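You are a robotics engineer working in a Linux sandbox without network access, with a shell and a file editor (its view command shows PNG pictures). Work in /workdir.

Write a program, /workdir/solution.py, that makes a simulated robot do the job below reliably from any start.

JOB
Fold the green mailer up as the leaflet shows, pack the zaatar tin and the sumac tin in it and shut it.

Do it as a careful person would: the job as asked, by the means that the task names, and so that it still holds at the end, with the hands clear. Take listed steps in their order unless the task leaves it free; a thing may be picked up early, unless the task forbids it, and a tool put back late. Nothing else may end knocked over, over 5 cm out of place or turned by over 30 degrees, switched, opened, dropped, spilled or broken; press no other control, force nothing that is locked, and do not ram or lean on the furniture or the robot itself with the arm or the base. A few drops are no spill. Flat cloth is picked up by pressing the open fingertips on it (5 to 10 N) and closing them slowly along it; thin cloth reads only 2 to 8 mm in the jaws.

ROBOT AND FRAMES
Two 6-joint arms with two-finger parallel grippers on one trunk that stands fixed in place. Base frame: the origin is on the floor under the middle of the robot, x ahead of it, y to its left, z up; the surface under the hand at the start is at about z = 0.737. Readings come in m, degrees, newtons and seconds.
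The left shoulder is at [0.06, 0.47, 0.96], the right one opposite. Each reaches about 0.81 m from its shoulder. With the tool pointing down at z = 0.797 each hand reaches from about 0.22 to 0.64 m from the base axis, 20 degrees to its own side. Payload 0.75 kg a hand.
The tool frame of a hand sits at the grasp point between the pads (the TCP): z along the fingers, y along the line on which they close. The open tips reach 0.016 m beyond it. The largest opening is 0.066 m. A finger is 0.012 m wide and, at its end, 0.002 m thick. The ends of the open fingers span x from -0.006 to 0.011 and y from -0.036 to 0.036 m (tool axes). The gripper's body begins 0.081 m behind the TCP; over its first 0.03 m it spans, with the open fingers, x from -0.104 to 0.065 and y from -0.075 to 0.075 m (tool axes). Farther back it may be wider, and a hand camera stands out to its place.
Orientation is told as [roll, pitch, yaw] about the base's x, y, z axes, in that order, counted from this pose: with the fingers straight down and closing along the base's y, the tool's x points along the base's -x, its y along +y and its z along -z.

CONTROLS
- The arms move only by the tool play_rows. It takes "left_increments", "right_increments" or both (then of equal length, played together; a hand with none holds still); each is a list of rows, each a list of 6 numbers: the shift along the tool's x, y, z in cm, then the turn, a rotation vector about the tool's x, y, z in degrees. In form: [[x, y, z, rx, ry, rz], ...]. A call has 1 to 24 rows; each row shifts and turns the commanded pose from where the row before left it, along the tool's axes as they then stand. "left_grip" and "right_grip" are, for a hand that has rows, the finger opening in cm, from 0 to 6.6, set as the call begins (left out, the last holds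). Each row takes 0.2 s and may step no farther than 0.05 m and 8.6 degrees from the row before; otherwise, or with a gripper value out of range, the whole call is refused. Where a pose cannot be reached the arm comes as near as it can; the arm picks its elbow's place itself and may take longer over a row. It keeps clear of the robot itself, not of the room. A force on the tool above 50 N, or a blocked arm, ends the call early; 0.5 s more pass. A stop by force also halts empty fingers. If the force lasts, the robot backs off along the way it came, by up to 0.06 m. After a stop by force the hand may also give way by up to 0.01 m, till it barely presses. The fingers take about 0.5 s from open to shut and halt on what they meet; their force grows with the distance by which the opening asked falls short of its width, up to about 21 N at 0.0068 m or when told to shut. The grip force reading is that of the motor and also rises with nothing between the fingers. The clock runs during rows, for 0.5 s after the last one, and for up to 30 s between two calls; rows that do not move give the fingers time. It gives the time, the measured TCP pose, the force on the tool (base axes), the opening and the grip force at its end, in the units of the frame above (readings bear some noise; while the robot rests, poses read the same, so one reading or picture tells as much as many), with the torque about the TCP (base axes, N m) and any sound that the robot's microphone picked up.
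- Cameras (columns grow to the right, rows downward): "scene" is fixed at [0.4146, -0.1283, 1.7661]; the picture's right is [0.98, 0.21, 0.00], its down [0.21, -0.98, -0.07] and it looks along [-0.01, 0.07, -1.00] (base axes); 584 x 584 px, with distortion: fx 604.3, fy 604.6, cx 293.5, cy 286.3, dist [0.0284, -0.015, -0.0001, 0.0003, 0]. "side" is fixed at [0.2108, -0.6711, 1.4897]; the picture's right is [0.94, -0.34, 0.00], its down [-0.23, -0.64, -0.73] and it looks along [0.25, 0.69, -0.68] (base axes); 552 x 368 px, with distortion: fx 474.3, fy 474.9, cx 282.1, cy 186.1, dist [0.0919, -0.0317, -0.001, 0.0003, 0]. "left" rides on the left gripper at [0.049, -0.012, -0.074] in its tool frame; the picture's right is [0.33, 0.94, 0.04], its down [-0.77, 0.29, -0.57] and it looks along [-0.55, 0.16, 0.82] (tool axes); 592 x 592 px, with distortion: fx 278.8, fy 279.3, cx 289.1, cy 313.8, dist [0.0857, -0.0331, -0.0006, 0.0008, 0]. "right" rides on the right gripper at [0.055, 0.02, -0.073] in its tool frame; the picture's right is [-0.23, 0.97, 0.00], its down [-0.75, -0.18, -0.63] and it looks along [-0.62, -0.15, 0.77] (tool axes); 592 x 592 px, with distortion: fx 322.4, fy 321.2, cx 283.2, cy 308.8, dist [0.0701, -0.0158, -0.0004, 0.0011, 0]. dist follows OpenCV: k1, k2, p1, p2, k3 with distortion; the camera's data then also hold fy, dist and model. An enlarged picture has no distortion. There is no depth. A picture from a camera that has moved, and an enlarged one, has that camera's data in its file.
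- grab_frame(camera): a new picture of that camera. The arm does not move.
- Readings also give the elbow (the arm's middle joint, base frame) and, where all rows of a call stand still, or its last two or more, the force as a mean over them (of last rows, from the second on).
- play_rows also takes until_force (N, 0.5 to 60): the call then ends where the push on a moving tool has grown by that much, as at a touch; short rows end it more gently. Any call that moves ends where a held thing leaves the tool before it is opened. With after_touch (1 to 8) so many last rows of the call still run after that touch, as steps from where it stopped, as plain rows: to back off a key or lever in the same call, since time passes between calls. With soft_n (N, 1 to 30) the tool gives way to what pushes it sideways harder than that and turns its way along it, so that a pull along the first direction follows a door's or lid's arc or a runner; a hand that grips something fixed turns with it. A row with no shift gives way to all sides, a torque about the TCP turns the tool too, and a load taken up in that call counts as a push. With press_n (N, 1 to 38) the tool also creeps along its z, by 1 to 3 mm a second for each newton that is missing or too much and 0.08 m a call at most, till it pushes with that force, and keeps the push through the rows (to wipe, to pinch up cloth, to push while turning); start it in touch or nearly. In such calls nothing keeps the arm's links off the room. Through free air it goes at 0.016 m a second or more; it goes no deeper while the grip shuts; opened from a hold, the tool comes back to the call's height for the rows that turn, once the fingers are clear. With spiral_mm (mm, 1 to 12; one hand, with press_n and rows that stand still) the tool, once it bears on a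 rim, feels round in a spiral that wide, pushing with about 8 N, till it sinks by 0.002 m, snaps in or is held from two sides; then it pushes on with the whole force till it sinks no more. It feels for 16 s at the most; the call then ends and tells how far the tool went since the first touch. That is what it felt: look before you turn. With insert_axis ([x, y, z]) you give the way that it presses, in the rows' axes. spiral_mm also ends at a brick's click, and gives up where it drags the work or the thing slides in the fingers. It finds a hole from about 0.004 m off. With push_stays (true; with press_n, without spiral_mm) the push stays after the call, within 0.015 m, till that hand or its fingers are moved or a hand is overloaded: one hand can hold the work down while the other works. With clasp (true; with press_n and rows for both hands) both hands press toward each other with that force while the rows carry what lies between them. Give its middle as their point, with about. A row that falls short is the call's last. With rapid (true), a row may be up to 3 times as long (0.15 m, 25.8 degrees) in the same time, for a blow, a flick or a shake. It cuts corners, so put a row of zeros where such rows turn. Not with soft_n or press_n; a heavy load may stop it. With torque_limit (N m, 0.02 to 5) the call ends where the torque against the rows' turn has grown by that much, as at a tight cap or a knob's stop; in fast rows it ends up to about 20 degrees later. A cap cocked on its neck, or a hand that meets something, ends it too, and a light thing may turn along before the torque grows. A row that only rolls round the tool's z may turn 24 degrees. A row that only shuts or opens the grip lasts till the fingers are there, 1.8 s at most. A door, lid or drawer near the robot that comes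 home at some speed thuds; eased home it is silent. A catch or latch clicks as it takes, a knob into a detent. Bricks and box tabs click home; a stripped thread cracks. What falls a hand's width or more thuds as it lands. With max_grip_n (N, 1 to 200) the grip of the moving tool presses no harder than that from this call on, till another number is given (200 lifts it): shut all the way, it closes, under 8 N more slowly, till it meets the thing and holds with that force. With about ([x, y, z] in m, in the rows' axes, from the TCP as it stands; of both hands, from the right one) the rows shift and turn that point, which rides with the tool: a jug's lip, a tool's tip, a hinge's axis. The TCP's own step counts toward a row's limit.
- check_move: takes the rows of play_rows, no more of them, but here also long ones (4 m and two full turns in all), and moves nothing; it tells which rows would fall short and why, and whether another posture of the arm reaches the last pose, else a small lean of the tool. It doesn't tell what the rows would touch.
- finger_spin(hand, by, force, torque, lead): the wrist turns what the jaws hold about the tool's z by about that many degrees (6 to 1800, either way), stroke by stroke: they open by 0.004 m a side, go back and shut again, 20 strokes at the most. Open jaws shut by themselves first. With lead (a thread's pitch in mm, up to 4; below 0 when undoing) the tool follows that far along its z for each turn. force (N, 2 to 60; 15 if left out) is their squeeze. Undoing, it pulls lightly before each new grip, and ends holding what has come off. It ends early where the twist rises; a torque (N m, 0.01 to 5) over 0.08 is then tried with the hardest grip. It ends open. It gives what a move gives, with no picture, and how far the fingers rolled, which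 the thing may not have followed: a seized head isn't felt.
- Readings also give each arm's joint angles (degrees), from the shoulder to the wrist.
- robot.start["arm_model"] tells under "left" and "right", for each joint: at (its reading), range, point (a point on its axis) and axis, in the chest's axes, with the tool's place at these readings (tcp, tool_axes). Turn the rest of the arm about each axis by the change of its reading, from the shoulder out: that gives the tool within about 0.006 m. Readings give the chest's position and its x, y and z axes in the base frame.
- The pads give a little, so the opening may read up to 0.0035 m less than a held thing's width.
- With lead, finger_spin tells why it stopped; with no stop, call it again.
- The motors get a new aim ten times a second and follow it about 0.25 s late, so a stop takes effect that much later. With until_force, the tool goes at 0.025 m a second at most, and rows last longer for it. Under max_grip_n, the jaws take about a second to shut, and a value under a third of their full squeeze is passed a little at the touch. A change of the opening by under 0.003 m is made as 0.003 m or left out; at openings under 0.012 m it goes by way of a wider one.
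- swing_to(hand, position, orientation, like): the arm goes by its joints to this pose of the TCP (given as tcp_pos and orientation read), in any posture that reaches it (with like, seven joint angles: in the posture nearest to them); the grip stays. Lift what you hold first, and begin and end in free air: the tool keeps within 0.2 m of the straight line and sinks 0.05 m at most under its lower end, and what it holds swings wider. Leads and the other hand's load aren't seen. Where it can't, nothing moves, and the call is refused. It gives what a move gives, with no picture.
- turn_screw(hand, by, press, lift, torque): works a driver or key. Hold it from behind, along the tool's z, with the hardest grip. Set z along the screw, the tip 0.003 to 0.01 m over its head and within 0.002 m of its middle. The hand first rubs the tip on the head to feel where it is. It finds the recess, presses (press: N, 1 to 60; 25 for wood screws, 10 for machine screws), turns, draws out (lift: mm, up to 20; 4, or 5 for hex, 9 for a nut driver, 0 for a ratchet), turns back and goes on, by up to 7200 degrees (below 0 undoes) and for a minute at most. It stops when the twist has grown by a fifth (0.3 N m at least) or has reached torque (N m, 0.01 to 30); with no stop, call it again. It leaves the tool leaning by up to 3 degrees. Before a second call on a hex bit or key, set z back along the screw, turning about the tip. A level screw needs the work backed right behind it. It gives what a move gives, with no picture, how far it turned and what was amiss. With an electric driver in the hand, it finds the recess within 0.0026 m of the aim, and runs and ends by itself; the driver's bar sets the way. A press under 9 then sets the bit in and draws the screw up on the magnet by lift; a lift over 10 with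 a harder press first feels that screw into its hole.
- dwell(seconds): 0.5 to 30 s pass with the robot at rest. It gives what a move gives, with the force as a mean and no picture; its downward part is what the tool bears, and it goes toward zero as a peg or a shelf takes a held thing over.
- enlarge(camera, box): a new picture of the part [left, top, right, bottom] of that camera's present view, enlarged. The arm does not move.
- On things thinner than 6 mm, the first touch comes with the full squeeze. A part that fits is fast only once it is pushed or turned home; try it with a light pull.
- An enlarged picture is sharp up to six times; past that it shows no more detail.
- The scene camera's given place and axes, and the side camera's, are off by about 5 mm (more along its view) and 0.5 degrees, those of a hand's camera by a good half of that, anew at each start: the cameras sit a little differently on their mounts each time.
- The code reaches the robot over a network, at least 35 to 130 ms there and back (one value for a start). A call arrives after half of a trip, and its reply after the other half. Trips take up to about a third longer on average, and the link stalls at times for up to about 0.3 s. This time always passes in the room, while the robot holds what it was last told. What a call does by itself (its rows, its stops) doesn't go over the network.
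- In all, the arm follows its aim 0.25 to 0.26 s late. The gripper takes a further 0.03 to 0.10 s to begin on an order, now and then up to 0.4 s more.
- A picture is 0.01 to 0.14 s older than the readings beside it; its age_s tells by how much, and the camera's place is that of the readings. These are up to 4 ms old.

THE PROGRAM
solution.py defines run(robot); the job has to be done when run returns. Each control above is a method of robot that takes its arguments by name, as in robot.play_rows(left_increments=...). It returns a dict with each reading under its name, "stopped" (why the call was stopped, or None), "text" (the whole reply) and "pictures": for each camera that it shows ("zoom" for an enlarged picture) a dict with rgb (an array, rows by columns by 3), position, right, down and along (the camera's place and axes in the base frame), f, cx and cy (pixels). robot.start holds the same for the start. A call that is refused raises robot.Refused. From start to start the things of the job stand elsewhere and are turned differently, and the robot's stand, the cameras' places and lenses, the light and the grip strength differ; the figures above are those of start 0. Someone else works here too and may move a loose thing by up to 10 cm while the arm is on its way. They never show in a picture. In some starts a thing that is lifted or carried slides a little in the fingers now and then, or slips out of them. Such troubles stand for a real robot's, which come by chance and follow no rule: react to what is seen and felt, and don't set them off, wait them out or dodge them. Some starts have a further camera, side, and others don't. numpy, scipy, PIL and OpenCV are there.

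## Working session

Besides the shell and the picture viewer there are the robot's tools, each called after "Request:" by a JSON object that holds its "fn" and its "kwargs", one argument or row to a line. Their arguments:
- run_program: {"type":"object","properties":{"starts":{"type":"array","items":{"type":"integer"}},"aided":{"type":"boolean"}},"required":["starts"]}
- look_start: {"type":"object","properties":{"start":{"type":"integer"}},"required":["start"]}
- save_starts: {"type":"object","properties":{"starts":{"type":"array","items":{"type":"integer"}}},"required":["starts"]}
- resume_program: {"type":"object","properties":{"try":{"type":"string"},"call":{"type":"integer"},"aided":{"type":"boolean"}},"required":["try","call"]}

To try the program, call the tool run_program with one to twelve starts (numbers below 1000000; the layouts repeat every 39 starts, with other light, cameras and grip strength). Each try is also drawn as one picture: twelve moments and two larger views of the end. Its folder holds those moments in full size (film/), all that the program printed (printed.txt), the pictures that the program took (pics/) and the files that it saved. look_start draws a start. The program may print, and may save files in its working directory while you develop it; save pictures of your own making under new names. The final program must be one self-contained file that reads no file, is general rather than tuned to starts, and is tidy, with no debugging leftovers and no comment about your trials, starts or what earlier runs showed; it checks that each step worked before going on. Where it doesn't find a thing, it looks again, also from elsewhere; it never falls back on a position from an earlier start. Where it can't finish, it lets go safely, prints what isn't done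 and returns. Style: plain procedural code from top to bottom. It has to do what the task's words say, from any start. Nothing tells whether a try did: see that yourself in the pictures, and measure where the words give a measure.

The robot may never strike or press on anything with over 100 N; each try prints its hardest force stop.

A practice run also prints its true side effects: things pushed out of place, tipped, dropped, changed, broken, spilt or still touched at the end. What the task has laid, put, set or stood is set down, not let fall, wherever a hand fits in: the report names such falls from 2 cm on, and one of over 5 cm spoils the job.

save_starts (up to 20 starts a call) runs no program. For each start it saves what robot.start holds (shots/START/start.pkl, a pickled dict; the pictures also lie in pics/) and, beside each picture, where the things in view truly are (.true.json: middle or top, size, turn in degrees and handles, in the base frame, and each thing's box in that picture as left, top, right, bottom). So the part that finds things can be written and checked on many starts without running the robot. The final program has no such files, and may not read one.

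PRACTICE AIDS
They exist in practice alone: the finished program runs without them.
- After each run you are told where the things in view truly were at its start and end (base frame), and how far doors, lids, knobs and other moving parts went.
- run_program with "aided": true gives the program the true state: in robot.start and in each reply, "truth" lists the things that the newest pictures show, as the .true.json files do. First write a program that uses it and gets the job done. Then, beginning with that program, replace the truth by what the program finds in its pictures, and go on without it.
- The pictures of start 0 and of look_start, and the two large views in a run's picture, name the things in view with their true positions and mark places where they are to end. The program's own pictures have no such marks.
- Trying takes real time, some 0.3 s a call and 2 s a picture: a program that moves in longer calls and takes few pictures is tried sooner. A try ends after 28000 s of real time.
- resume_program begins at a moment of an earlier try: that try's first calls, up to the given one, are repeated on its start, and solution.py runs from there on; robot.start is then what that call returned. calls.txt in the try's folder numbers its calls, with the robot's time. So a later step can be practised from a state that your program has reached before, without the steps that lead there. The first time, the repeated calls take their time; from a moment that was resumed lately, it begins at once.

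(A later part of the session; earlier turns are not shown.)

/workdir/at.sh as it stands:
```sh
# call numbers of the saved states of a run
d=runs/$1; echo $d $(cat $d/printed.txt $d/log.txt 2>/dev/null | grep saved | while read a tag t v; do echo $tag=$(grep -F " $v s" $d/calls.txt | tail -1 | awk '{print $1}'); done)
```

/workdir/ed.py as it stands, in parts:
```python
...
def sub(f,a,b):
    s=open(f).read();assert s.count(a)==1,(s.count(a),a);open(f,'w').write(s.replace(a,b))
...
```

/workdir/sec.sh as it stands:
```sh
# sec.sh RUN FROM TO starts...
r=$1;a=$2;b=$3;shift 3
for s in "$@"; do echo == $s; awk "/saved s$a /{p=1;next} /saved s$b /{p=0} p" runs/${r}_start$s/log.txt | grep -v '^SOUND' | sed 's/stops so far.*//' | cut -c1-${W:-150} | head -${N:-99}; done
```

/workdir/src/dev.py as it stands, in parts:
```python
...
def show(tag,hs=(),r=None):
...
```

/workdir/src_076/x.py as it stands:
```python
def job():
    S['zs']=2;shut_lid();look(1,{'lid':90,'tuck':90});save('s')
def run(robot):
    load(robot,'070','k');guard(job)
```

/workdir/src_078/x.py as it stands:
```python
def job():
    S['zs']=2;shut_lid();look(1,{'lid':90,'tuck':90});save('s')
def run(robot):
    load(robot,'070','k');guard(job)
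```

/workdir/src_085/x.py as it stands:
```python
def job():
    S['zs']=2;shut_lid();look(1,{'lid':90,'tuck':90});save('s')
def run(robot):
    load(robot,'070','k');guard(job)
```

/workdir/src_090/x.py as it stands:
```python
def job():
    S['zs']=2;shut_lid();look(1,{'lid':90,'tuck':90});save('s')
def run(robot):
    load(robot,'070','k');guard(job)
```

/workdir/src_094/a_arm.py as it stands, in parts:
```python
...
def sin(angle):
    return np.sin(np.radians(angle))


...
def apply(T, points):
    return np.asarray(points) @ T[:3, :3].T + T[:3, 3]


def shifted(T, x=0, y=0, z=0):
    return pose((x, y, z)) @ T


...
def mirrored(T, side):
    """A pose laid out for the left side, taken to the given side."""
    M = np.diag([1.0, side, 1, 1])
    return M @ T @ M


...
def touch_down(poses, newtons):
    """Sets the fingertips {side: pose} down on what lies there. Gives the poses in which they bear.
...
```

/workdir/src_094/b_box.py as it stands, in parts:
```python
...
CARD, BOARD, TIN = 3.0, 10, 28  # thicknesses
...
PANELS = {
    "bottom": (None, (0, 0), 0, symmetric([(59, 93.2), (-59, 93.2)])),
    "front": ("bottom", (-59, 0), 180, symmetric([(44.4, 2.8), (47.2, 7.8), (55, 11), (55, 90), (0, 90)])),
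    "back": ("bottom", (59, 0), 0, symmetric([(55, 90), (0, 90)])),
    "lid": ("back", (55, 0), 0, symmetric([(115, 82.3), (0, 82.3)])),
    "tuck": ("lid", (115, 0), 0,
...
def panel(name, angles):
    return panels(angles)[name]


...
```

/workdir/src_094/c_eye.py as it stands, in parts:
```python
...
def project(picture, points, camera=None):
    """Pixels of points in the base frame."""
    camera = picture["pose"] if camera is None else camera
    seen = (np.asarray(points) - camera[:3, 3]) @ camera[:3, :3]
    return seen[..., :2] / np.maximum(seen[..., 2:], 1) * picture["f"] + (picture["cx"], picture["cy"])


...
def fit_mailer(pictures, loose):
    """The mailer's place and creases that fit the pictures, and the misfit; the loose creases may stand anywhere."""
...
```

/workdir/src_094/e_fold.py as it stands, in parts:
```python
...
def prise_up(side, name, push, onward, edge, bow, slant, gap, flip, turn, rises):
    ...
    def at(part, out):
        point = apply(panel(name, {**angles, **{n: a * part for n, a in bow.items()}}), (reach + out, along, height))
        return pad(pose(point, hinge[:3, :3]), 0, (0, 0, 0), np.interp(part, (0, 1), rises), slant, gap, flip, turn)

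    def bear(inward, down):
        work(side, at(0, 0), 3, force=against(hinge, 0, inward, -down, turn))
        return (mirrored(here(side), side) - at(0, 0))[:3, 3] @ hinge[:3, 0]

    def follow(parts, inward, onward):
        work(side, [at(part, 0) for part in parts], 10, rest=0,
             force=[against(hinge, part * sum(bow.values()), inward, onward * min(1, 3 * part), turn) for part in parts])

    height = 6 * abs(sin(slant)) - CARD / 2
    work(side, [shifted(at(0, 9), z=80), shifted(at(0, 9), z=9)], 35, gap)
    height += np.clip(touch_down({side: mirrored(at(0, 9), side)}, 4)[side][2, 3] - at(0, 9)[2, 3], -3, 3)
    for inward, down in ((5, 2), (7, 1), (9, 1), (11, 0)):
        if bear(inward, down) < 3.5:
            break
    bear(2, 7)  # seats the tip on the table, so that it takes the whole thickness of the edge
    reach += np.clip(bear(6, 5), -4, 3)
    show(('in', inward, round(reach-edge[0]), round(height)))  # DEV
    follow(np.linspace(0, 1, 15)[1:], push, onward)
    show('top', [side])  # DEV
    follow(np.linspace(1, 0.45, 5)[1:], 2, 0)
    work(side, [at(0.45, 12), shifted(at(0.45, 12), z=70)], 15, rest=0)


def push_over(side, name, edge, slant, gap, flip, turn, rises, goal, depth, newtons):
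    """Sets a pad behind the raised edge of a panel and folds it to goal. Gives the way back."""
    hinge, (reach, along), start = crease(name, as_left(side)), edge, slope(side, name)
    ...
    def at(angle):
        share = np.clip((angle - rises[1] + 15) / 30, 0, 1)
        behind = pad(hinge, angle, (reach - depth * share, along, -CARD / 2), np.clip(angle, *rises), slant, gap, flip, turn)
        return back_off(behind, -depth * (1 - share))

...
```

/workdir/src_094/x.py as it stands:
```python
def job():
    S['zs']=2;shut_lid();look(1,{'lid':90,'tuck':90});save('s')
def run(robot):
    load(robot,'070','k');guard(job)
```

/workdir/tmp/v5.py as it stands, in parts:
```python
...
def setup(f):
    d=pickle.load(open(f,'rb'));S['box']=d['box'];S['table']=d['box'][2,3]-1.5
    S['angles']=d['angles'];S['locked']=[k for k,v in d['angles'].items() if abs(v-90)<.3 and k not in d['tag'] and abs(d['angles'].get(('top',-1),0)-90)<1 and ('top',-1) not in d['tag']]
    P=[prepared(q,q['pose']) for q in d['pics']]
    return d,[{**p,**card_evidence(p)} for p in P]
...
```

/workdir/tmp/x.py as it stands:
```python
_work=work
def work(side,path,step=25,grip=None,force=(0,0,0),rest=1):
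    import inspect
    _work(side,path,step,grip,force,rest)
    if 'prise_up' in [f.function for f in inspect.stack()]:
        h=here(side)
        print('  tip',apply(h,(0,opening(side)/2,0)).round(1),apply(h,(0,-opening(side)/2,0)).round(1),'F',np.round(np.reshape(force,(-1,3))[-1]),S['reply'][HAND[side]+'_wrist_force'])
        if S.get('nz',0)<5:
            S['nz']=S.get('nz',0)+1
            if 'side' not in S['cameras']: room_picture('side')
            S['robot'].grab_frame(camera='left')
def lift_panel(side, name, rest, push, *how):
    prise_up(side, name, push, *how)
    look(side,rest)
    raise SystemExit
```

Request:
{"fn": "resume_program", "kwargs": {
  "try": "094_start3",
  "call": 622,
  "aided": true
}}

```text
start 3: the program ran to its end; ended at 723 s after 44 calls; force stops 0; side effects: tin board was pushed out of place; parcel front is still touched; picture: runs/095_start3/film.png
truly, at the start (base frame, m): green mailer middle [0.335, -0.135, 0.743], turned -94.0 degrees; zaatar tin middle [0.399, 0.18, 0.765], turned 32.0 degrees; green mailer inside top [0.339, -0.135, 0.744], turned -94.0 degrees; sumac tin middle [0.464, 0.149, 0.765], turned 82.0 degrees; green mailer right back ear middle [0.411, -0.257, 0.743], turned to 0.0 degrees (shut 90.0, open 0.0); green mailer back wall middle [0.422, -0.142, 0.743], turned to -0.0 degrees (shut 90.0, open 0.0); green mailer right outer wall middle [0.326, -0.256, 0.743], turned to -0.0 degrees (shut 90.0, open 0.0); green mailer right lid wing middle [0.5, -0.25, 0.743], turned to 0.0 degrees (shut 90.0, open 0.0); green mailer right wall top middle [0.324, -0.286, 0.743], turned to 0.0 degrees (shut 90.0, open 0.0); green mailer right inner wall middle [0.321, -0.317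, 0.743], turned to 0.0 degrees (shut 90.0, open 0.0); green mailer lid middle [0.506, -0.148, 0.743], turned to -0.0 degrees (shut 90.0, open 0.0); green mailer left inner wall middle [0.349, 0.047, 0.743], turned to 0.0 degrees (shut 90.0, open 0.0); green mailer right front ear middle [0.241, -0.244, 0.743], turned to -0.0 degrees (shut 90.0, open 0.0); green mailer left wall top middle [0.347, 0.016, 0.743], turned to 0.0 degrees (shut 90.0, open 0.0); narrow beech board middle [0.435, 0.166, 0.747], turned 59.0 degrees; green mailer front wall middle [0.249, -0.128, 0.743], turned to 0.0 degrees (shut 90.0, open 0.0)
truly, at the end (base frame, m): green mailer middle [0.382, -0.03, 0.743], turned -91.0 degrees; green mailer inside top [0.386, -0.03, 0.745], turned -91.0 degrees; sumac tin middle [0.453, 0.304, 0.765], turned 91.0 degrees; green mailer front wall middle [0.322, -0.029, 0.77], turned to 89.6 degrees (shut 90.0, open 0.0); green mailer right inner wall middle [0.381, -0.117, 0.771], turned to 87.1 degrees (shut 90.0, open 0.0); green mailer right wall top middle [0.381, -0.12, 0.798], turned to 92.1 degrees (shut 90.0, open 0.0); green mailer right outer wall middle [0.381, -0.124, 0.771], turned to 89.5 degrees (shut 90.0, open 0.0); green mailer right back ear middle [0.414, -0.121, 0.77], turned to 89.5 degrees (shut 90.0, open 0.0); green mailer left lid wing middle [0.444, 0.071, 0.857], turned to 0.0 degrees (shut 90.0, open 0.0); green mailer back wall middle [0.441, -0.031, 0.771], turned to 88.7 degrees (shut 90.0, open 0.0); green mailer right lid wing middle [0.441, -0.133, 0.857], turned to 1.4 degrees (shut 90.0, open 0.0); green mailer lid middle [0.443, -0.031, 0.855], turned to 0.3 degrees (shut 90.0, open 0.0); green mailer left front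 ear middle [0.35, 0.06, 0.769], turned to 90.6 degrees (shut 90.0, open 0.0); green mailer left back ear middle [0.416, 0.062, 0.77], turned to 84.5 degrees (shut 90.0, open 0.0); green mailer tuck flap middle [0.444, -0.031, 0.937], turned to -0.0 degrees (shut 90.0, open 0.0); green mailer left outer wall middle [0.383, 0.091, 0.743], turned to 0.0 degrees (shut 90.0, open 0.0)
truly, parts that move: green mailer right back ear turns from 90 (shut) to 0 (open) degrees: 0 at the start, -1.3 to 165.9 on the way, 89.5 at the end; green mailer back wall turns from 90 (shut) to 0 (open) degrees: -0 at the start, -0 to 92.3 on the way, 88.7 at the end; green mailer right outer wall turns from 90 (shut) to 0 (open) degrees: -0 at the start, -0 to 94.4 on the way, 89.5 at the end; green mailer right lid wing turns from 90 (shut) to 0 (open) degrees: 0 at the start, 0 to 6.8 on the way, 1.4 at the end; green mailer right wall top turns from 90 (shut) to 0 (open) degrees: 0 at the start, -0.1 to 92.1 on the way, 92.1 at the end; green mailer right inner wall turns from 90 (shut) to 0 (open) degrees: 0 at the start, 0 to 109.4 on the way, 87.1 at the end; green mailer lid turns from 90 (shut) to 0 (open) degrees: -0 at the start, -0.2 to 13.7 on the way, 0.3 at the end; green mailer left inner wall turns from 90 (shut) to 0 (open) degrees: 0 at the start, 0 to 1 on the way, 0.1 at the end
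L28 57
  tip [-17.3 159.5  17.5] [-17.4 218.9  11. ] F [0 0 0] [0.8, -1.3, 3.5]
  tip [-23.3 137.5  12.9] [-23.5 196.8   5.5] F [-0. -5. -2.] [-2.4, 3.3, 2.4]
  tip [-22.2 145.5   8. ] [-22.1 204.7   1.7] F [-0. -2. -7.] [1.2, -2.0, 4.0]
  tip [-20.4 143.1   8.9] [-21.6 203.2   1.7] F [-0. -6. -5.] [-2.2, 4.3, 5.0]
('in', 5, -4, 1) box[-5,0,1,0,0] front=90 fearL=91 bearL=85 innerR=87
  tip [-30.7 104.   43.1] [-30.8 163.7  46.9] F [-0. -7. -5.] [-5.9, 6.5, 1.2]
top Le[-15,-16,3]F[-6,6,1] 
  tip [-19.3 135.2  27.7] [-19.7 195.   26.7] F [-0. -2. -1.] [5.7, -6.8, -4.1]
  tip [-16.1 150.8 103.7] [-16.4 210.6 103.1] F [0 0 0] [0.4, -1.1, -5.0]
L29 topL=4/-0 innerL=-3 wingR=-2/1 58
```

```bash
cd /workdir && cat > tmp/e.py <<'EOF'
from ed import *
sub(E,'''    height = 6 * abs(sin(slant)) - CARD / 2
    work(side, [shifted(at(0, 9), z=80), shifted(at(0, 9), z=9)], 35, gap)
    height += np.clip(touch_down({side: mirrored(at(0, 9), side)}, 4)[side][2, 3] - at(0, 9)[2, 3], -3, 3)
    for inward, down in ((5, 2), (7, 1), (9, 1), (11, 0)):
        if bear(inward, down) < 3.5:
            break
    bear(2, 7)  # seats the tip on the table, so that it takes the whole thickness of the edge
    reach += np.clip(bear(6, 5), -4, 3)
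    show(('in', inward, round(reach-edge[0]), round(height)))  # DEV
''','''    height = 6 * abs(sin(slant)) - CARD / 2
    before = at(0, 9)
    work(side, shifted(before, z=80), 35, gap, rest=0)
    for weight in (4, 7, 10):  # a tip that bears too lightly on the table rides over the edge
        work(side, shifted(before, z=9), 35)
        table = touch_down({side: mirrored(before, side)}, weight)[side][2, 3]
        height += np.clip(table, before[2, 3] - 3, before[2, 3] + 3) - at(0, 9)[2, 3]
        for inward, eased in ((5, 2), (7, 3), (9, 3), (11, 4)):
            short = bear(inward, weight - eased)
            if short < 3.5:
                break
        if short > -5:
            break
    bear(2, weight + 3)  # seats the tip on the table, so that it takes the whole thickness of the edge
    reach += np.clip(bear(6, weight + 1), -4, 3)
    show(('in', weight, inward, round(short), round(reach-edge[0]), round(height)))  # DEV
''')
EOF
PYTHONPATH=. python tmp/e.py && sed -i 's/if S.get(.nz.,0)<5:/if 0:/' tmp/x.py && sh b.sh "stop=1,run='094_start3',first=9,last=9,talk=1" tmp/x.py; W=200 N=40 sh sec.sh 094 14 16 26
```

```text
== 26
L39 topL=90/94 innerL=90/85 [-3, 9, -3] 48
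L40 topL=90/94 innerL=90/85 ERR[-1.4  2.5 -1.1]t0 [0, -4, 2] 130
('pinch', 2.0, 2.0) Le[-1,1,-2]F[-4,4,0] Re[0,0,2]F[-6,-4,1] box[-8,1,2,0,0] wingR=0
(46, 98) Le[-2,1,-2]F[4,-6,0] Re[-2,2,1]F[-3,-5,3] box[-4,1,2,1,0] lid=2 wingL=45 wingR=98
fork Le[-2,1,-3]F[-3,6,0] Re[-2,2,1]F[-3,-4,12] box[-5,0,3,1,1] lid=3 wingL=94 wingR=100
36 Le[-2,-2,0]F[1,0,3] Re[-7,-2,-7]F[1,1,8] box[-3,-1,4,0,2] lid=41 tuck=-2 wingL=90 wingR=98
open Le[-1,-1,-1]F[0,0,3] Re[2,-2,0]F[-1,0,-4] box[1,-6,2,-2,0] lid=54 wingL=88 wingR=88
down Le[0,1,-2]F[2,-4,6] box[-1,-4,2,-2,0] back=91 lid=71
L41 lid=59 tuck=-9/-1 topL=90/94 innerL=90/85 wingL=77/88 wingR=94/88 [5, -1, -3] 442
twisted Le[0,5,-7]F[-5,5,3] Re[-3,1,3]F[-3,0,3] box[0,-1,5,2,3] lid=58 tuck=97
deep Le[1,3,-4]F[3,-4,5] box[-3,-4,2,1,0] lid=79 tuck=50
L42 lid=61 tuck=47? topL=90/94 innerL=90/85 wingL=77/88 wingR=95/88 [4, 0, 0] 422
L43 lid=63? tuck=104? topL=90/94 innerL=90/85 wingL=77/88 wingR=95/88 [-3, -4, 1] 401
saved s15 t 1110.0
backed Le[-5,-1,0]F[-4,9,2] Re[6,-3,1]F[11,5,-4] box[0,-13,2,3,0] lid=66 tuck=56
bent Le[-7,-3,0]F[-13,11,3] Re[9,-5,3]F[5,-2,2] box[5,-14,2,1,0] lid=68 tuck=83
low Le[-7,-2,-5]F[-5,-1,5] Re[8,-5,2]F[7,1,4]  front=91 lid=82 tuck=75
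in Le[-7,-2,-5]F[-2,-7,-2] Re[8,-5,2]F[7,1,5]  tuck=76
home Le[1,4,4]F[-7,11,26] box[4,-13,2,0,0] lid=87 tuck=28 wingL=89 wingR=89
L44 lid=76 tuck=101? topL=90/94 innerL=90/86 wingL=77/88 wingR=95/88 ERR[5.5 0.8 1. ]t0 [7, -15, -1] 247
FAIL t 1149.5 the lid sprang open close_lid:1663
L45 lid=76 tuck=29/39 topL=90/94 innerL=90/86 wingL=83/88 wingR=95/88 [5, -1, 1] 91
L46 lid=76? tuck=32? topL=90/94 innerL=90/86 wingL=83/88 wingR=95/88 [0, 3, 0] 60
backed Le[-2,0,-2]F[-2,8,1] Re[3,-1,1]F[11,6,-5] box[-7,-3,2,0,0] lid=74 tuck=39
bent Le[-4,-2,-1]F[-11,10,2] Re[8,-8,0]F[15,3,0] box[5,-7,2,-3,0] lid=66 tuck=93
low Le[-5,0,-6]F[-4,-1,5] Re[8,-8,0]F[-3,-6,3] box[6,-6,2,-3,0] lid=80 tuck=82
in Le[-5,1,-6]F[-4,-4,-4] Re[8,-8,0]F[-3,-6,3] box[6,-6,2,-4,0]
home Le[2,4,4]F[-13,16,26] box[3,-3,2,-4,0] lid=88 tuck=26
L47 lid=77 tuck=37? topL=90/94 innerL=90/86 wingL=83/88 wingR=95/88 [9, -5, -4] 74
FAIL t 1223.4 the lid sprang open close_lid:1663
L48 lid=77 tuck=31/40 topL=90/94 innerL=90/86 wingL=83/88 47
L49 lid=77? tuck=35? topL=90/94 innerL=90/86 wingL=83/88 wingR=95/88 [1, 3, 0] 29
backed Le[-2,1,0]F[-1,8,2] Re[2,0,0]F[10,6,-6] box[-6,-3,2,0,0] lid=75 tuck=40
bent Le[-5,-3,-1]F[-10,9,2] Re[7,-7,1]F[14,3,0] box[2,-8,4,-2,3] lid=68 tuck=93
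low Le[-3,1,-5]F[-4,-1,5] Re[10,-9,1]F[-3,-7,3] box[8,-6,2,-5,0] lid=79 tuck=82
in Le[-3,1,-5]F[-1,-7,-2] Re[10,-9,1]F[-4,-6,4] 
home Le[2,4,4]F[-11,14,26] box[3,-4,2,-4,0] lid=88 tuck=27
L50 lid=77 tuck=37? topL=90/94 innerL=90/86 wingL=83/88 wingR=95/88 [10, -5, -5] 44
FAIL t 1297.8 the lid sprang open close_lid:1663
```

Request:
{"fn": "resume_program", "kwargs": {
  "try": "094_start3",
  "call": 622,
  "aided": true
}}

```text
start 3: the program ran to its end; ended at 729 s after 48 calls; force stops 0; side effects: tin board was pushed out of place; parcel front is still touched; picture: runs/096_start3/film.png
truly, at the start (base frame, m): green mailer middle [0.335, -0.135, 0.743], turned -94.0 degrees; zaatar tin middle [0.399, 0.18, 0.765], turned 32.0 degrees; green mailer inside top [0.339, -0.135, 0.744], turned -94.0 degrees; sumac tin middle [0.464, 0.149, 0.765], turned 82.0 degrees; green mailer right back ear middle [0.411, -0.257, 0.743], turned to 0.0 degrees (shut 90.0, open 0.0); green mailer back wall middle [0.422, -0.142, 0.743], turned to -0.0 degrees (shut 90.0, open 0.0); green mailer right outer wall middle [0.326, -0.256, 0.743], turned to -0.0 degrees (shut 90.0, open 0.0); green mailer right lid wing middle [0.5, -0.25, 0.743], turned to 0.0 degrees (shut 90.0, open 0.0); green mailer right wall top middle [0.324, -0.286, 0.743], turned to 0.0 degrees (shut 90.0, open 0.0); green mailer right inner wall middle [0.321, -0.317, 0.743], turned to 0.0 degrees (shut 90.0, open 0.0); green mailer lid middle [0.506, -0.148, 0.743], turned to -0.0 degrees (shut 90.0, open 0.0); green mailer left inner wall middle [0.349, 0.047, 0.743], turned to 0.0 degrees (shut 90.0, open 0.0); green mailer right front ear middle [0.241, -0.244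, 0.743], turned to -0.0 degrees (shut 90.0, open 0.0); green mailer left wall top middle [0.347, 0.016, 0.743], turned to 0.0 degrees (shut 90.0, open 0.0); narrow beech board middle [0.435, 0.166, 0.747], turned 59.0 degrees; green mailer front wall middle [0.249, -0.128, 0.743], turned to 0.0 degrees (shut 90.0, open 0.0)
truly, at the end (base frame, m): green mailer middle [0.383, -0.031, 0.743], turned -91.0 degrees; green mailer inside top [0.387, -0.031, 0.745], turned -91.0 degrees; sumac tin middle [0.453, 0.304, 0.765], turned 91.0 degrees; green mailer front wall middle [0.323, -0.03, 0.77], turned to 89.5 degrees (shut 90.0, open 0.0); green mailer right inner wall middle [0.381, -0.117, 0.771], turned to 87.1 degrees (shut 90.0, open 0.0); green mailer right wall top middle [0.381, -0.121, 0.798], turned to 92.1 degrees (shut 90.0, open 0.0); green mailer right outer wall middle [0.381, -0.125, 0.771], turned to 89.5 degrees (shut 90.0, open 0.0); green mailer right back ear middle [0.415, -0.122, 0.77], turned to 89.5 degrees (shut 90.0, open 0.0); green mailer left lid wing middle [0.446, 0.07, 0.857], turned to 0.0 degrees (shut 90.0, open 0.0); green mailer back wall middle [0.442, -0.032, 0.771], turned to 88.7 degrees (shut 90.0, open 0.0); green mailer right lid wing middle [0.442, -0.134, 0.857], turned to 1.4 degrees (shut 90.0, open 0.0); green mailer lid middle [0.444, -0.032, 0.855], turned to 0.3 degrees (shut 90.0, open 0.0); green mailer left front ear middle [0.351, 0.059, 0.769], turned to 90.6 degrees (shut 90.0, open 0.0); green mailer left back ear middle [0.418, 0.061, 0.77], turned to 84.5 degrees (shut 90.0, open 0.0); green mailer tuck flap middle [0.445, -0.032, 0.937], turned to -0.0 degrees (shut 90.0, open 0.0); green mailer left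 inner wall middle [0.385, 0.149, 0.754], turned to 23.1 degrees (shut 90.0, open 0.0)
truly, parts that move: green mailer right back ear turns from 90 (shut) to 0 (open) degrees: 0 at the start, 0 to 89.5 on the way, 89.5 at the end; green mailer back wall turns from 90 (shut) to 0 (open) degrees: -0 at the start, -0 to 88.7 on the way, 88.7 at the end; green mailer right outer wall turns from 90 (shut) to 0 (open) degrees: -0 at the start, -0 to 89.5 on the way, 89.5 at the end; green mailer right lid wing turns from 90 (shut) to 0 (open) degrees: 0 at the start, 0 to 1.4 on the way, 1.4 at the end; green mailer right wall top turns from 90 (shut) to 0 (open) degrees: 0 at the start, 0 to 92.1 on the way, 92.1 at the end; green mailer right inner wall turns from 90 (shut) to 0 (open) degrees: 0 at the start, 0 to 87.1 on the way, 87.1 at the end; green mailer lid turns from 90 (shut) to 0 (open) degrees: -0 at the start, -0 to 0.3 on the way, 0.3 at the end; green mailer left inner wall turns from 90 (shut) to 0 (open) degrees: 0 at the start, 0 to 52.1 on the way, 23.1 at the end
L28 wingR=-2/1 57
  tip [-15.8 158.   88.3] [-16.1 217.4  82.1] F [0 0 0] [6.2, -6.4, -2.3]
  tip [-14.4 157.8  17.4] [-14.6 217.3  11.1] F [0 0 0] [1.0, -0.2, 2.6]
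  tip [-22.7 137.4  11.6] [-23.  196.7   4.2] F [-0. -5. -2.] [-4.4, 4.3, 2.5]
  tip [-15.2 157.5  17.5] [-15.7 217.   10.8] F [0 0 0] [5.5, -4.2, -5.2]
  tip [-20.4 149.4   5. ] [-21.6 210.2  -1.4] F [-0. -5. -5.] [-6.4, 11.2, 3.3]
  tip [-20.8 150.    4.4] [-21.3 210.3  -1.5] F [ -0.  -2. -10.] [-8.8, 9.5, 8.2]
  tip [-20.1 149.3   4.7] [-21.3 210.3  -1.5] F [-0. -6. -8.] [-5.5, 10.4, 7.5]
('in', 7, 5, 1, 1, -1) box[-6,-1,1,0,0] front=90 fearL=91 bearL=84 innerR=87
  tip [-17.9 118.   46.7] [-18.9 178.7  51.2] F [-0. -7. -5.] [-2.9, 9.7, 4.1]
top Le[-2,-6,4]F[-3,10,4] box[-5,-2,1,-1,0] topL=13 innerL=52
  tip [-18.  142.4  28.5] [-18.6 202.6  27.6] F [-0. -2. -1.] [6.3, -4.7, -3.6]
  tip [-16.4 154.7 104.3] [-16.6 214.5 103.6] F [0 0 0] [0.8, -0.5, -4.9]
L29 topL=4/1 innerL=16/23 55
```

```bash
cd /workdir && for r in 090 094; do for d in runs/${r}_start*; do s=${d##*start}; if grep -q "saved s15" $d/log.txt; then echo "$r/$s: $(awk '/saved s14 /{p=1;next} /saved s15 /{p=0} p' $d/log.txt | grep -E '^L' | tail -1 | grep -oE '(lid|tuck)=[-0-9/?]+|ERR\[.*\]t' | tr '\n' ' ')";  awk '/saved s15 /{p=1;next} /saved s16 /{p=0} p' $d/log.txt | grep -E "^(backed|bent|low|home)" | head -4 | sed 's/ wing.*//' | cut -c1-110; fi; done; done
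```

```text
090/16: lid=61? tuck=45? ERR[-0.7  4.2 -0.3]t 
backed Le[-3,-2,0]F[-2,9,0] Re[3,-1,-2]F[10,6,-5] box[-4,0,0,-1,0] lid=59
bent Le[2,-2,2]F[-9,8,2] Re[2,-1,-2]F[13,6,0] box[2,0,0,-3,0] lid=54 tuck=116
low Le[0,1,-2]F[-3,-1,8] Re[2,-1,-1]F[2,0,0] box[3,1,0,-4,0] lid=73 tuck=108
home Le[3,3,-2]F[4,-9,8] box[2,1,0,-5,0] lid=91 tuck=88
090/21: lid=47? tuck=44/49 ERR[-2.1  3.1  0.9]t 
backed Le[-1,-1,3]F[-2,8,0] Re[1,-2,1]F[8,5,-6] box[-3,5,2,1,0] lid=45
bent Le[2,-1,4]F[-5,2,4] Re[-1,-1,-2]F[5,0,3] box[0,6,2,0,0] lid=55 tuck=125
low Le[7,3,1]F[0,-6,0] Re[-2,-2,-1]F[0,-1,3]  lid=68 tuck=127
home Le[5,1,2]F[-2,4,25] 
090/3: lid=43? tuck=50? ERR[ 7.3 -0.  -2.7]t 
backed Le[0,1,1]F[-5,6,-1] Re[1,2,1]F[13,8,-6] box[1,0,2,-4,0] lid=44
bent Le[5,1,3]F[-2,-1,5] Re[2,-1,2]F[12,5,0] box[3,0,2,-6,0] lid=54 tuck=120
low Le[1,2,-3]F[-3,0,7] Re[2,-1,1]F[6,-1,4] box[2,1,2,-6,0] lid=74 tuck=109
home Le[6,5,0]F[2,-4,18] box[1,1,2,-6,0] lid=89 tuck=90
090/6: lid=56? tuck=49? ERR[ 0.5  2.6 -0.9]t 
backed Le[-3,0,0]F[-4,8,0] Re[-2,1,0]F[10,6,-6] box[-3,4,3,0,0] lid=54
bent Le[1,-1,3]F[-10,6,3] Re[0,-2,0]F[13,5,0] box[2,5,3,-3,0] tuck=117
low Le[1,3,-3]F[-4,1,8] Re[0,-2,0]F[-4,-6,3] box[2,6,3,-4,0] lid=74 tuck=112
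home Le[3,4,-2]F[2,-3,8] box[-1,5,3,-4,0] lid=91 tuck=88
094/1: lid=48? tuck=48? ERR[-1.2  2.9 -1.3]t 
backed Le[-1,0,2]F[-4,8,-1] Re[-1,0,-2]F[11,6,-5] box[-3,3,3,-1,0] lid=47
bent Le[3,0,3]F[-8,8,4] Re[0,-2,-1]F[7,2,-3] box[2,2,3,-2,0] lid=55 tuck=123
low Le[0,4,-3]F[-2,-2,5] Re[0,-2,-1]F[6,2,0] box[3,4,3,-4,0] lid=75 tuck=110
home Le[3,4,-2]F[4,-7,7] box[0,2,3,-3,0] lid=91 tuck=88
094/10: lid=56? tuck=51? ERR[ 0.6  2.7 -0.5]t 
backed Le[0,0,2]F[-3,7,-1] Re[0,2,1]F[11,6,-6] box[-5,6,0,1,0] lid=54
bent Le[3,-1,4]F[-8,6,2] Re[2,-2,1]F[14,6,0] box[0,5,0,-1,0] tuck=118
low Le[3,2,-3]F[-2,-2,3] Re[1,-2,1]F[-3,-4,4] box[-1,6,0,-2,0] lid=71 tuck=114
home Le[3,3,-2]F[0,-1,10] box[-6,5,0,-2,0] lid=91 tuck=88
094/12: lid=56? tuck=29? ERR[-2.6  2.6 -1.3]t 
backed Le[0,-2,0]F[-3,8,0] Re[2,-1,0]F[10,6,-6] box[2,8,0,0,0] lid=54
bent Le[4,-2,3]F[-9,6,2] Re[3,-3,-1]F[9,3,-5] box[11,7,0,-2,0] lid=56 tuck=119
low Le[4,1,-2]F[-4,3,11] Re[3,-4,0]F[1,-2,0] box[12,7,0,-3,0] lid=75 tuck=110
home Le[3,0,-1]F[1,-5,9] box[7,7,0,-3,0] lid=91 tuck=88
094/18: lid=60? tuck=46? 
backed Le[-4,0,3]F[-2,7,1] Re[0,-1,-2]F[11,6,-6] box[4,1,0,0,0] lid=58
bent Le[-1,-1,5]F[-8,7,2] Re[-1,-1,-2]F[10,4,-6] box[4,1,0,-1,0] lid=50 tuck=115
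low Le[-1,3,-1]F[-1,-2,5] Re[-2,-1,-2]F[8,4,-4] box[4,2,0,-2,0] lid=69 tuck=112
home Le[2,4,-3]F[3,-6,8]  lid=91 tuck=88
094/20: lid=57? tuck=38? 
backed Le[0,-2,1]F[-2,7,0] Re[0,0,0]F[11,6,-7] box[-3,1,3,-1,0] lid=54
bent Le[2,-4,3]F[-8,7,2] Re[1,-4,-1]F[3,1,-4] box[3,0,3,-2,0] lid=55 tuck=122
low Le[6,3,-4]F[-2,-1,5] Re[0,-1,0]F[2,-2,2] box[3,3,3,-3,0] lid=70 tuck=118
home Le[3,3,-1]F[-7,8,18] box[-3,1,3,-3,0] lid=91 tuck=88
094/26: lid=63? tuck=104? 
backed Le[-5,-1,0]F[-4,9,2] Re[6,-3,1]F[11,5,-4] box[0,-13,2,3,0] lid=66 tuck=56
bent Le[-7,-3,0]F[-13,11,3] Re[9,-5,3]F[5,-2,2] box[5,-14,2,1,0] lid=68 tuck=83
low Le[-7,-2,-5]F[-5,-1,5] Re[8,-5,2]F[7,1,4]  front=91 lid=82 tuck=75
home Le[1,4,4]F[-7,11,26] box[4,-13,2,0,0] lid=87 tuck=28
094/29: lid=54? tuck=50? ERR[ 1.1  3.1 -0.8]t 
backed Le[0,0,2]F[-3,7,-1] Re[-1,-1,0]F[10,5,-6] box[-1,2,1,-1,0] lid=52
bent Le[4,0,5]F[-8,8,2] Re[-1,-1,1]F[-4,-5,4] box[1,1,1,-1,0] lid=54 tuck=125
low Le[5,7,-3]F[-2,0,5] Re[-1,1,1]F[3,0,2] box[1,3,1,-2,0] lid=69 tuck=119
home Le[5,5,-2]F[-2,2,19] box[-4,1,1,-2,0] lid=91 tuck=88
094/34: lid=54? tuck=47? ERR[ 1.   2.5 -1.1]t 
backed Le[-1,0,2]F[-3,7,0] Re[-1,1,-1]F[10,6,-6] box[-4,3,-2,0,0] lid=52
bent Le[5,-1,5]F[-8,8,2] Re[3,-3,-1]F[9,3,0] box[2,1,-2,-2,0] tuck=119
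low Le[3,4,-4]F[-3,1,5] Re[2,-2,-1]F[-4,-5,3] box[1,4,-2,-3,0] lid=73 tuck=112
home Le[1,3,-2]F[5,-9,7] box[-2,3,-2,-2,0] lid=91 tuck=89
094/35: lid=51? tuck=46? ERR[-3.1  4.8 -0.4]t 
backed Le[-1,0,3]F[-3,8,0] Re[1,-1,-1]F[12,6,-5] box[-7,1,2,-1,0] lid=49
bent Le[4,0,6]F[-7,7,3] Re[1,-2,-1]F[13,5,-5] box[0,1,2,-2,0] lid=53 tuck=121
low Le[4,6,-2]F[-2,-2,5] Re[0,-2,-1]F[5,1,-1] box[-1,2,2,-4,0] lid=69 tuck=116
home Le[1,5,-2]F[7,-9,6] box[-7,1,2,-3,0] lid=91 tuck=89
094/37: lid=54? tuck=44? ERR[-2.8  3.3 -0.6]t 
backed Le[0,0,3]F[-3,7,0] Re[0,0,-1]F[11,6,-6] box[-4,4,2,-1,0] lid=51
bent Le[6,-2,4]F[-8,5,4] Re[3,-4,-1]F[11,4,0] box[4,3,2,-3,0] lid=55 tuck=124
low Le[6,5,-5]F[-2,0,4] Re[0,-3,-2]F[0,-3,2] box[2,6,2,-5,0] lid=71 tuck=119
home Le[3,3,-2]F[5,-10,9] box[-6,3,2,-3,0] lid=91 tuck=89
```

```bash
cd /workdir && W=170 N=30 sh sec.sh 094 14 15 32 12 | sed -E 's/ (top|inner|outer)[LR]=[0-9/]+//g'; sh at.sh 094_start26; sh at.sh 094_start32
```

```text
== 32
L39 [-1, 8, -2] 101
L40 53
('pinch', 2.2, 2.0) Le[0,-1,2]F[0,-1,2] Re[-1,1,1]F[8,8,0] box[-3,-1,0,0,0] wingR=-1
(46, 98) Le[-1,0,2]F[6,-7,1] Re[-1,2,0]F[-6,-8,1] box[-2,-1,0,1,0] lid=1 wingL=45 wingR=98
fork Le[-2,-1,1]F[-6,8,0] Re[-1,0,-1]F[2,2,2] box[1,0,0,-1,0] wingL=96 wingR=96
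36 Le[-2,-1,1]F[2,0,2] Re[-6,-4,-11]F[0,0,7] box[5,-1,4,-4,3] lid=42 wingL=93 wingR=94
open Le[-4,1,-3]F[3,-1,5] Re[-1,0,-2]F[1,4,-5] box[-1,-6,0,-2,0] back=91 lid=53 wingL=88 wingR=88
down Le[-1,2,-3]F[1,-1,6] box[-1,-5,0,-1,0] lid=69
L41 lid=52 wingL=79/88 wingR=94/88 ERR[-0.8 -2.6  0.7]t0 [3, -1, -2] 115
twisted Le[2,4,-3]F[-5,6,3] Re[-2,3,2]F[-4,-1,3] box[3,-2,3,1,3] lid=53 tuck=96
deep Le[-1,4,-3]F[1,-2,6] box[-18,-18,0,8,0] lid=70 tuck=49
L42 lid=42 tuck=51 wingL=78/86 wingR=90/86 ERR[-2.5 -2.3  0.5]t0 [-16, -19, 8] 243
L43 lid=41? tuck=50? wingL=82/86 wingR=89/86 [-4, -4, 1] 171
FAIL t 1093.9 the lid does not stay half shut fold_lid:1654
L44 lid=41 tuck=56/49 wingL=84 164
L45 lid=41 tuck=76/49 wingL=82/86 wingR=87 ERR[-0.8 -2.6  0.2]t0 [3, 4, 0] 201
L46 tuck=78/49 wingL=82/86 [-3, 0, 1] 71
L47 tuck=77/49 [1, -4, -1] 135
L48 lid=41 tuck=79/49 wingL=89 wingR=11/86 ERR[-1.9 -2.6  0.5]t0 [-8, 5, 3] 391
FAIL t 1152.4 a wing has stayed outside fold_lid:1650 bend_tuck:1447
L49 lid=44 tuck=133/49 wingL=89 wingR=12/87 [-10, -5, 2] 318
L50 lid=43? tuck=75/49 wingR=87 [3, 4, 0] 428
L51 tuck=74/49 [-3, 0, 1] 110
L52 tuck=72/49 [1, -5, -1] 117
L53 lid=46 tuck=75/49 wingL=84/87 wingR=97/87 ERR[-3.2 -2.2  0.2]t0 [-4, 4, 3] 564
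FAIL t 1224.3 the fingers missed the card fold_lid:1650 bend_tuck:1457 pinch:1137
== 12
L38 [-2, 12, -3] 39
L39 [-1, -3, 1] 71
('pinch', 2.0, 2.0) Le[0,-1,-2]F[4,-3,-1] Re[1,0,2]F[2,1,1] box[4,7,0,1,0] wingL=-1
(46, 98) Le[-1,-1,-3]F[5,-6,1] Re[1,1,1]F[-5,-6,2] box[7,5,0,2,0] wingL=44 wingR=99
fork Le[0,-2,-1]F[-3,8,0] Re[0,-1,1]F[2,1,3] box[6,3,0,2,0] wingL=96
36 Le[0,-4,-3]F[0,2,3] Re[-6,-2,-6]F[1,0,8] box[7,1,0,0,0] lid=39
open Le[-1,-4,0]F[3,-4,-1] Re[1,-2,1]F[1,4,-4] box[12,-2,0,-2,0] lid=53 wingL=88 wingR=88
down Le[-2,-1,-6]F[1,-2,6] box[11,1,0,-2,0] back=91 lid=74
L40 lid=59 tuck=-5/-1 wingL=86 wingR=93/88 [8, -3, -2] 170
twisted Le[4,2,-5]F[-4,3,3] Re[0,1,4]F[-3,0,4] box[14,6,4,2,4] lid=57 tuck=97
deep Le[0,0,-7]F[2,-2,6] box[6,2,0,2,0] lid=81 tuck=49
L41 lid=56 tuck=48? wingR=95/88 [2, -3, 1] 237
L42 lid=58? tuck=8? wingR=97/88 ERR[-2.9  1.6 -0.9]t0 [4, -4, 1] 273
FAIL t 1006.7 the lid does not stay half shut fold_lid:1654
L43 lid=57 tuck=9/49 wingL=91/88 wingR=99/88 181
L44 lid=57? tuck=45/49 wingL=91/88 wingR=97/88 ERR[ 1.3 -3.4 -0.3]t0 [-3, 5, 0] 132
L45 tuck=45/49 wingL=91/88 wingR=97/88 ERR[ 3.3 -2.5 -0.9]t0 26
L46 tuck=45/49 wingL=91/88 wingR=97/88 [2, -4, -1] 30
L47 lid=56 wingL=72/88 wingR=97/88 [1, 4, 0] 220
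twisted Le[3,3,-5]F[6,-6,-1] Re[-1,2,3]F[-3,-2,2] box[13,6,2,1,3] lid=56 tuck=96
deep Le[0,2,-6]F[2,-2,5] box[4,4,0,1,0] lid=80 tuck=52
L48 lid=55 tuck=51? wingL=72/88 wingR=97/88 212
L49 lid=56? tuck=29? wingL=74/88 wingR=99/88 ERR[-2.6  2.6 -1.3]t0 [3, -4, 1] 267
runs/094_start26 s1=190 s2=255 s3=304 s4=359 s5=440 s6=472 s7=535 s8=581 s9=684 s10=765 s11=826 s12=845 s13=884 s14=919 s15=1001
runs/094_start32 s1=90 s2=155 s3=227 s4=282 s5=363 s6=394 s7=458 s8=504 s9=613 s10=669 s11=733 s12=753 s13=789 s14=825
```

```bash
cd /workdir && grep -n "^def " src/c_eye.py && sed -n '/^def card_evidence/,/^def solve_calibration/p' src/c_eye.py
```

```text
6:def stated_pose(picture):
11:def project(picture, points, camera=None):
18:def prepared(picture, camera):
28:def camera_pose(stance, trueing=None):
35:def hand_picture(side):
42:def room_picture(name="scene", around=None):
54:def colours(picture, pixels):
60:def greenness(rgb):
64:def top_view(picture, height, xs, ys):
70:def corners(name, angles):
75:def rim_points(name, spacing=4):
86:def match_outline(picture, camera, box, angles, radius):
122:def fit_camera(picture, box, radii):
137:def level(x):
141:def fit_box(pictures, box, angles, radii=(16, 8, 4, 3)):
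156:def seek_blank(picture, height):
174:def solve_calibration(views):
195:def ring_middle(picture, near, least=0.3):
211:def seek_tin(picture, name, near, reach):
237:def seek_board(picture, covered):
262:def hands_mask(picture):
286:def card_evidence(picture):
301:def card_model():
315:def drawn(picture, box, angles):
340:def fit_mailer(pictures, loose):
def card_evidence(picture):
    """How much of each pixel shows the card's green, where that can be told, and how far to trust green there.

    Green that shows against the far part of the table may as well be a drawing on the leaflet.
    """
    green = greenness(picture["smooth"])
    green, free = np.nan_to_num(green), (hands_mask(picture) == 0) & np.isfinite(green)
    card, rest = np.median(np.r_[green[free & (green > 0.11)], 0.2]), np.median(np.r_[green[free & (green < 0.08)], 0])
    card = np.clip(0.5 + (green - 0.5 * card - 0.3 * rest) / (0.6 * card), 0, 1)
    a, b, c = np.cross((FAR, 0, S["table"]) - picture["pose"][:3, 3], (0, 1, 0)) @ picture["pose"][:3, :3]
    row, column = np.indices(green.shape)
    far = a * (column - picture["cx"]) + b * (row - picture["cy"]) + c * picture["f"] > 0
    return dict(card=np.float32(card), free=free, trust=np.float32(np.where(far, 0.3, 1)))


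def card_model():
    """Points along the cut edges, with their panels and directions, and a raster of each panel."""
    frames, rasters = panels({}), np.zeros((len(PANELS), 256, 256), np.uint8)
    for raster, name in zip(rasters, PANELS):
        cv2.fillPoly(raster, [np.round(np.add(PANELS[name][3], 128)).astype(np.int32)], 1)
    rims = []
    for i, name in enumerate(PANELS):
        for point, direction in zip(*rim_points(name, 2)):
            joined = [other for other in PANELS if name in (other, PANELS[other][0])]
            if all(abs(apply(np.linalg.inv(frames[other]) @ frames[name], point)[0]) > 0.5 for other in joined):
                rims.append((i, (*point, 1), direction))
    return *map(np.array, zip(*rims)), rasters


def drawn(picture, box, angles):
    """The green that the mailer, placed and folded so, would show in a picture: its faces, but not its cut edges."""
    owner, points, directions, rasters = S["model"]
    frames = box @ np.array([*panels(angles).values()][1:])
    covered = np.zeros(picture["rgb"].shape[:2], np.uint8)
    for T, (*_, outline) in zip(frames, PANELS.values()):
        pixels = project(picture, apply(T, [(x, y, z) for x, y in outline for z in (-1.2, 1.2)]))
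        cv2.fillConvexPoly(covered, cv2.convexHull((np.clip(pixels, -3000, 3000) * 16).astype(np.int32)), 1, shift=4)

    points = (frames[owner] @ points[..., None])[:, :3, 0]
    outward = np.cross((frames[owner, :3, :3] @ directions[..., None])[..., 0], frames[owner, :3, 2])
    eye = picture["pose"][:3, 3]
    depth = np.maximum((points - eye) @ picture["pose"][:3, 2], 60)
    area = 2 * CARD * ((eye - points) * outward).sum(1) * picture["f"] ** 2 / depth**3
    points, area = (points + outward * 0.5)[area > 0], area[area > 0]
    local = (np.vstack([eye, points]) - frames[:, None, :3, 3]) @ frames[:, :3, :3]
    part = local[:, :1, 2] / (local[:, :1, 2] - local[:, 1:, 2] + 1e-9)
    hit = np.clip(local[:, :1] + (local[:, 1:] - local[:, :1]) * part[..., None] + 128.5, 0, 255).astype(int)
    hidden = (rasters[np.arange(len(frames))[:, None], hit[..., 1], hit[..., 0]] & (part > 0) & (part < 0.985)).any(0)
    pixels, green = project(picture, points).round().astype(int), covered.astype(np.float32)
    shown = ~hidden & ((pixels >= 0) & (pixels < green.shape[::-1])).all(1)
    np.subtract.at(green, (pixels[shown, 1], pixels[shown, 0]), area[shown])
    return green


def fit_mailer(pictures, loose):
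    """The mailer's place and creases that fit the pictures, and the misfit; the loose creases may stand anywhere."""
    names = list(PANELS)[1:]
    known = np.array([S["angles"].get(name, 0) for name in names])
    # The unknowns: the creases' changes, the mailer's shift and turn, and a small shift of each camera.
    slack = [0.1 if name in S["locked"] else 25 if name in loose and name[0] != "top" else 2 for name in names]
    slack = np.r_[slack, 4, 4, 2, [0.7] * 2 * len(pictures)]
    unit = dict(zip(names, np.eye(len(slack))))
    beyond = {"lid": "tuck", ("outer", 1): ("inner", 1), ("outer", -1): ("inner", -1)}  # creases that are sought together

    def state(x):
        return S["box"] @ level(np.insert(x[len(names):], 2, 0)), dict(zip(names, known + x[:len(names)]))

    def misses(x, blur=2):
        (box, angles), parts = state(x), [x / slack]
        for picture, slip in zip(pictures, x[len(names) + 3:].reshape(-1, 2)):
            miss = (drawn(picture, shifted(box, *picture["pose"][:3, :2] @ slip), angles) - picture["card"]) * picture["free"]
            miss = np.maximum(miss, miss * picture["trust"])
            for _ in range(blur):
                miss = cv2.pyrDown(miss) * 2
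            parts.append(miss.ravel() / 2)
        return np.concatenate(parts)

    def best(candidates, blur=2):
        return min(candidates, key=lambda x: (misses(x, blur) ** 2).sum())

    def refined(x, blur):
        slopes = np.array([misses(x + d, blur) - misses(x - d, blur) for d in np.eye(len(x))]) / 2
        step = np.linalg.solve(slopes @ slopes.T, slopes @ misses(x, blur))
        return best([x - part * step for part in (0, 0.5, 1, 2, 4)], blur)

    x = np.zeros(len(slack))
    strides = np.eye(len(x))[len(names):len(names) + 3] * [[1], [1], [0.4]]
    for stride in (32,) * 5 + (16,) * 3:
        x = best([x, *(x + stride * strides), *(x - stride * strides)], 4)
    for blurs in ((3, 3), (3, 2, 2, 2)):
        for name in loose:
            turns, bends = np.arange(0, 112, 3), [0]
            if name in beyond:
                turns, bends = turns[:32:2], [unit[beyond[name]] * a for a in range(-60, 61, 12)]
            x = best([x] + [x + unit[name] * (a - state(x)[1][name]) + bend for a in turns for bend in bends])
        for blur in blurs:
            x = refined(x, blur)
    for picture in pictures:  # other green things, like the leaflet's drawings, are no misfit
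        picture["free"] &= cv2.dilate(drawn(picture, *state(x)), np.ones((61, 61))) > 0
    return *state(x), (misses(x) ** 2).sum() / len(pictures)
```

```bash
cd /workdir && cat tmp/v5.py
```

```text
import os;os.environ['OMP_NUM_THREADS']='1';os.environ['OPENBLAS_NUM_THREADS']='1'
import sys,pickle,glob,time
exec(open('solution.py').read())
S['model']=card_model()
def hands_mask(p): return ~p['free']
def setup(f):
    d=pickle.load(open(f,'rb'));S['box']=d['box'];S['table']=d['box'][2,3]-1.5
    S['angles']=d['angles'];S['locked']=[k for k,v in d['angles'].items() if abs(v-90)<.3 and k not in d['tag'] and abs(d['angles'].get(('top',-1),0)-90)<1 and ('top',-1) not in d['tag']]
    P=[prepared(q,q['pose']) for q in d['pics']]
    return d,[{**p,**card_evidence(p)} for p in P]
def one(f):
    R=[]
    for tr in (1,.3):
        d,P=setup(f)
        for p in P: p['trust']=np.where(p['trust']<1,tr,1).astype('f4')
        b,a,e=fit_mailer(P,d['tag']);R.append((a,e))
    ks=[k for k in d['true'] if k[0]!='top' and abs(R[0][0][k]-R[1][0][k])>2]
    return f[5:-4].replace('_start',':').replace('/look',':'),[round(e) for a,e in R],[(short(k),round(R[0][0][k]),round(R[1][0][k]),round(d['true'][k])) for k in ks]
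if __name__=='__main__':
    fs=[]
    for d in sorted(glob.glob('runs/085_start*')+glob.glob('runs/090_start*')):
        for l in open(d+'/log.txt'):
            m=re.match(r'L(\d+) .*?(\d+)$',l)
            if m and int(m.group(1))<36 and int(m.group(2))>330: fs.append(f'{d}/look{int(m.group(1)):02d}.pkl')
    print(len(fs));fs=fs[::max(1,len(fs)//70)]
    from multiprocessing import Pool
    for n,e,ks in Pool(2).imap(one,fs,1):
        if ks: print(n,*e,*['%s=%d>%d/%d'%k for k in ks],flush=True)
```

```bash
cd /workdir && cat > tmp/v6.py <<'EOF'
exec(open('tmp/v5.py').read().split("def one")[0])
ims=[]
for f in sys.argv[1:]:
    r,s,n=f.split(':');f=f'runs/{r}_start{s}/look{int(n):02d}.pkl'
    d,P=setup(f);b,a,e=fit_mailer(P,d['tag'])
    print(f,round(a['lid']),round(a['tuck']),round(e),{short(k):round(v) for k,v in d['true'].items() if k in('lid','tuck')})
    for p in P:
        im=np.ascontiguousarray(p['rgb']).copy();im[~p['free']]//=2
        for nm,c,A in(('lid',(255,255,0),a),('tuck',(255,0,0),a),('tuck',(0,255,255),{**a,'tuck':49})):
            cv2.polylines(im,[project(p,apply(b@panel(nm,A),[(x,y,0) for x,y in PANELS[nm][3]])).astype(np.int32)],True,c,1)
        ims.append(cv2.resize(im,(440,440),interpolation=cv2.INTER_AREA))
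while len(ims)%4: ims.append(ims[0]*0)
cv2.imwrite('tmp/m.png',np.vstack([np.hstack(ims[i:i+4]) for i in range(0,len(ims),4)])[...,::-1])
EOF
python tmp/v6.py 094:26:43 094:12:42 094:32:48 094:26:42
```

```text
runs/094_start26/look43.pkl 63 104 401 {}
runs/094_start12/look42.pkl 58 8 273 {}
runs/094_start32/look48.pkl 34 77 378 {'lid': 42, 'tuck': 49}
runs/094_start26/look42.pkl 61 47 422 {'lid': 59}
```

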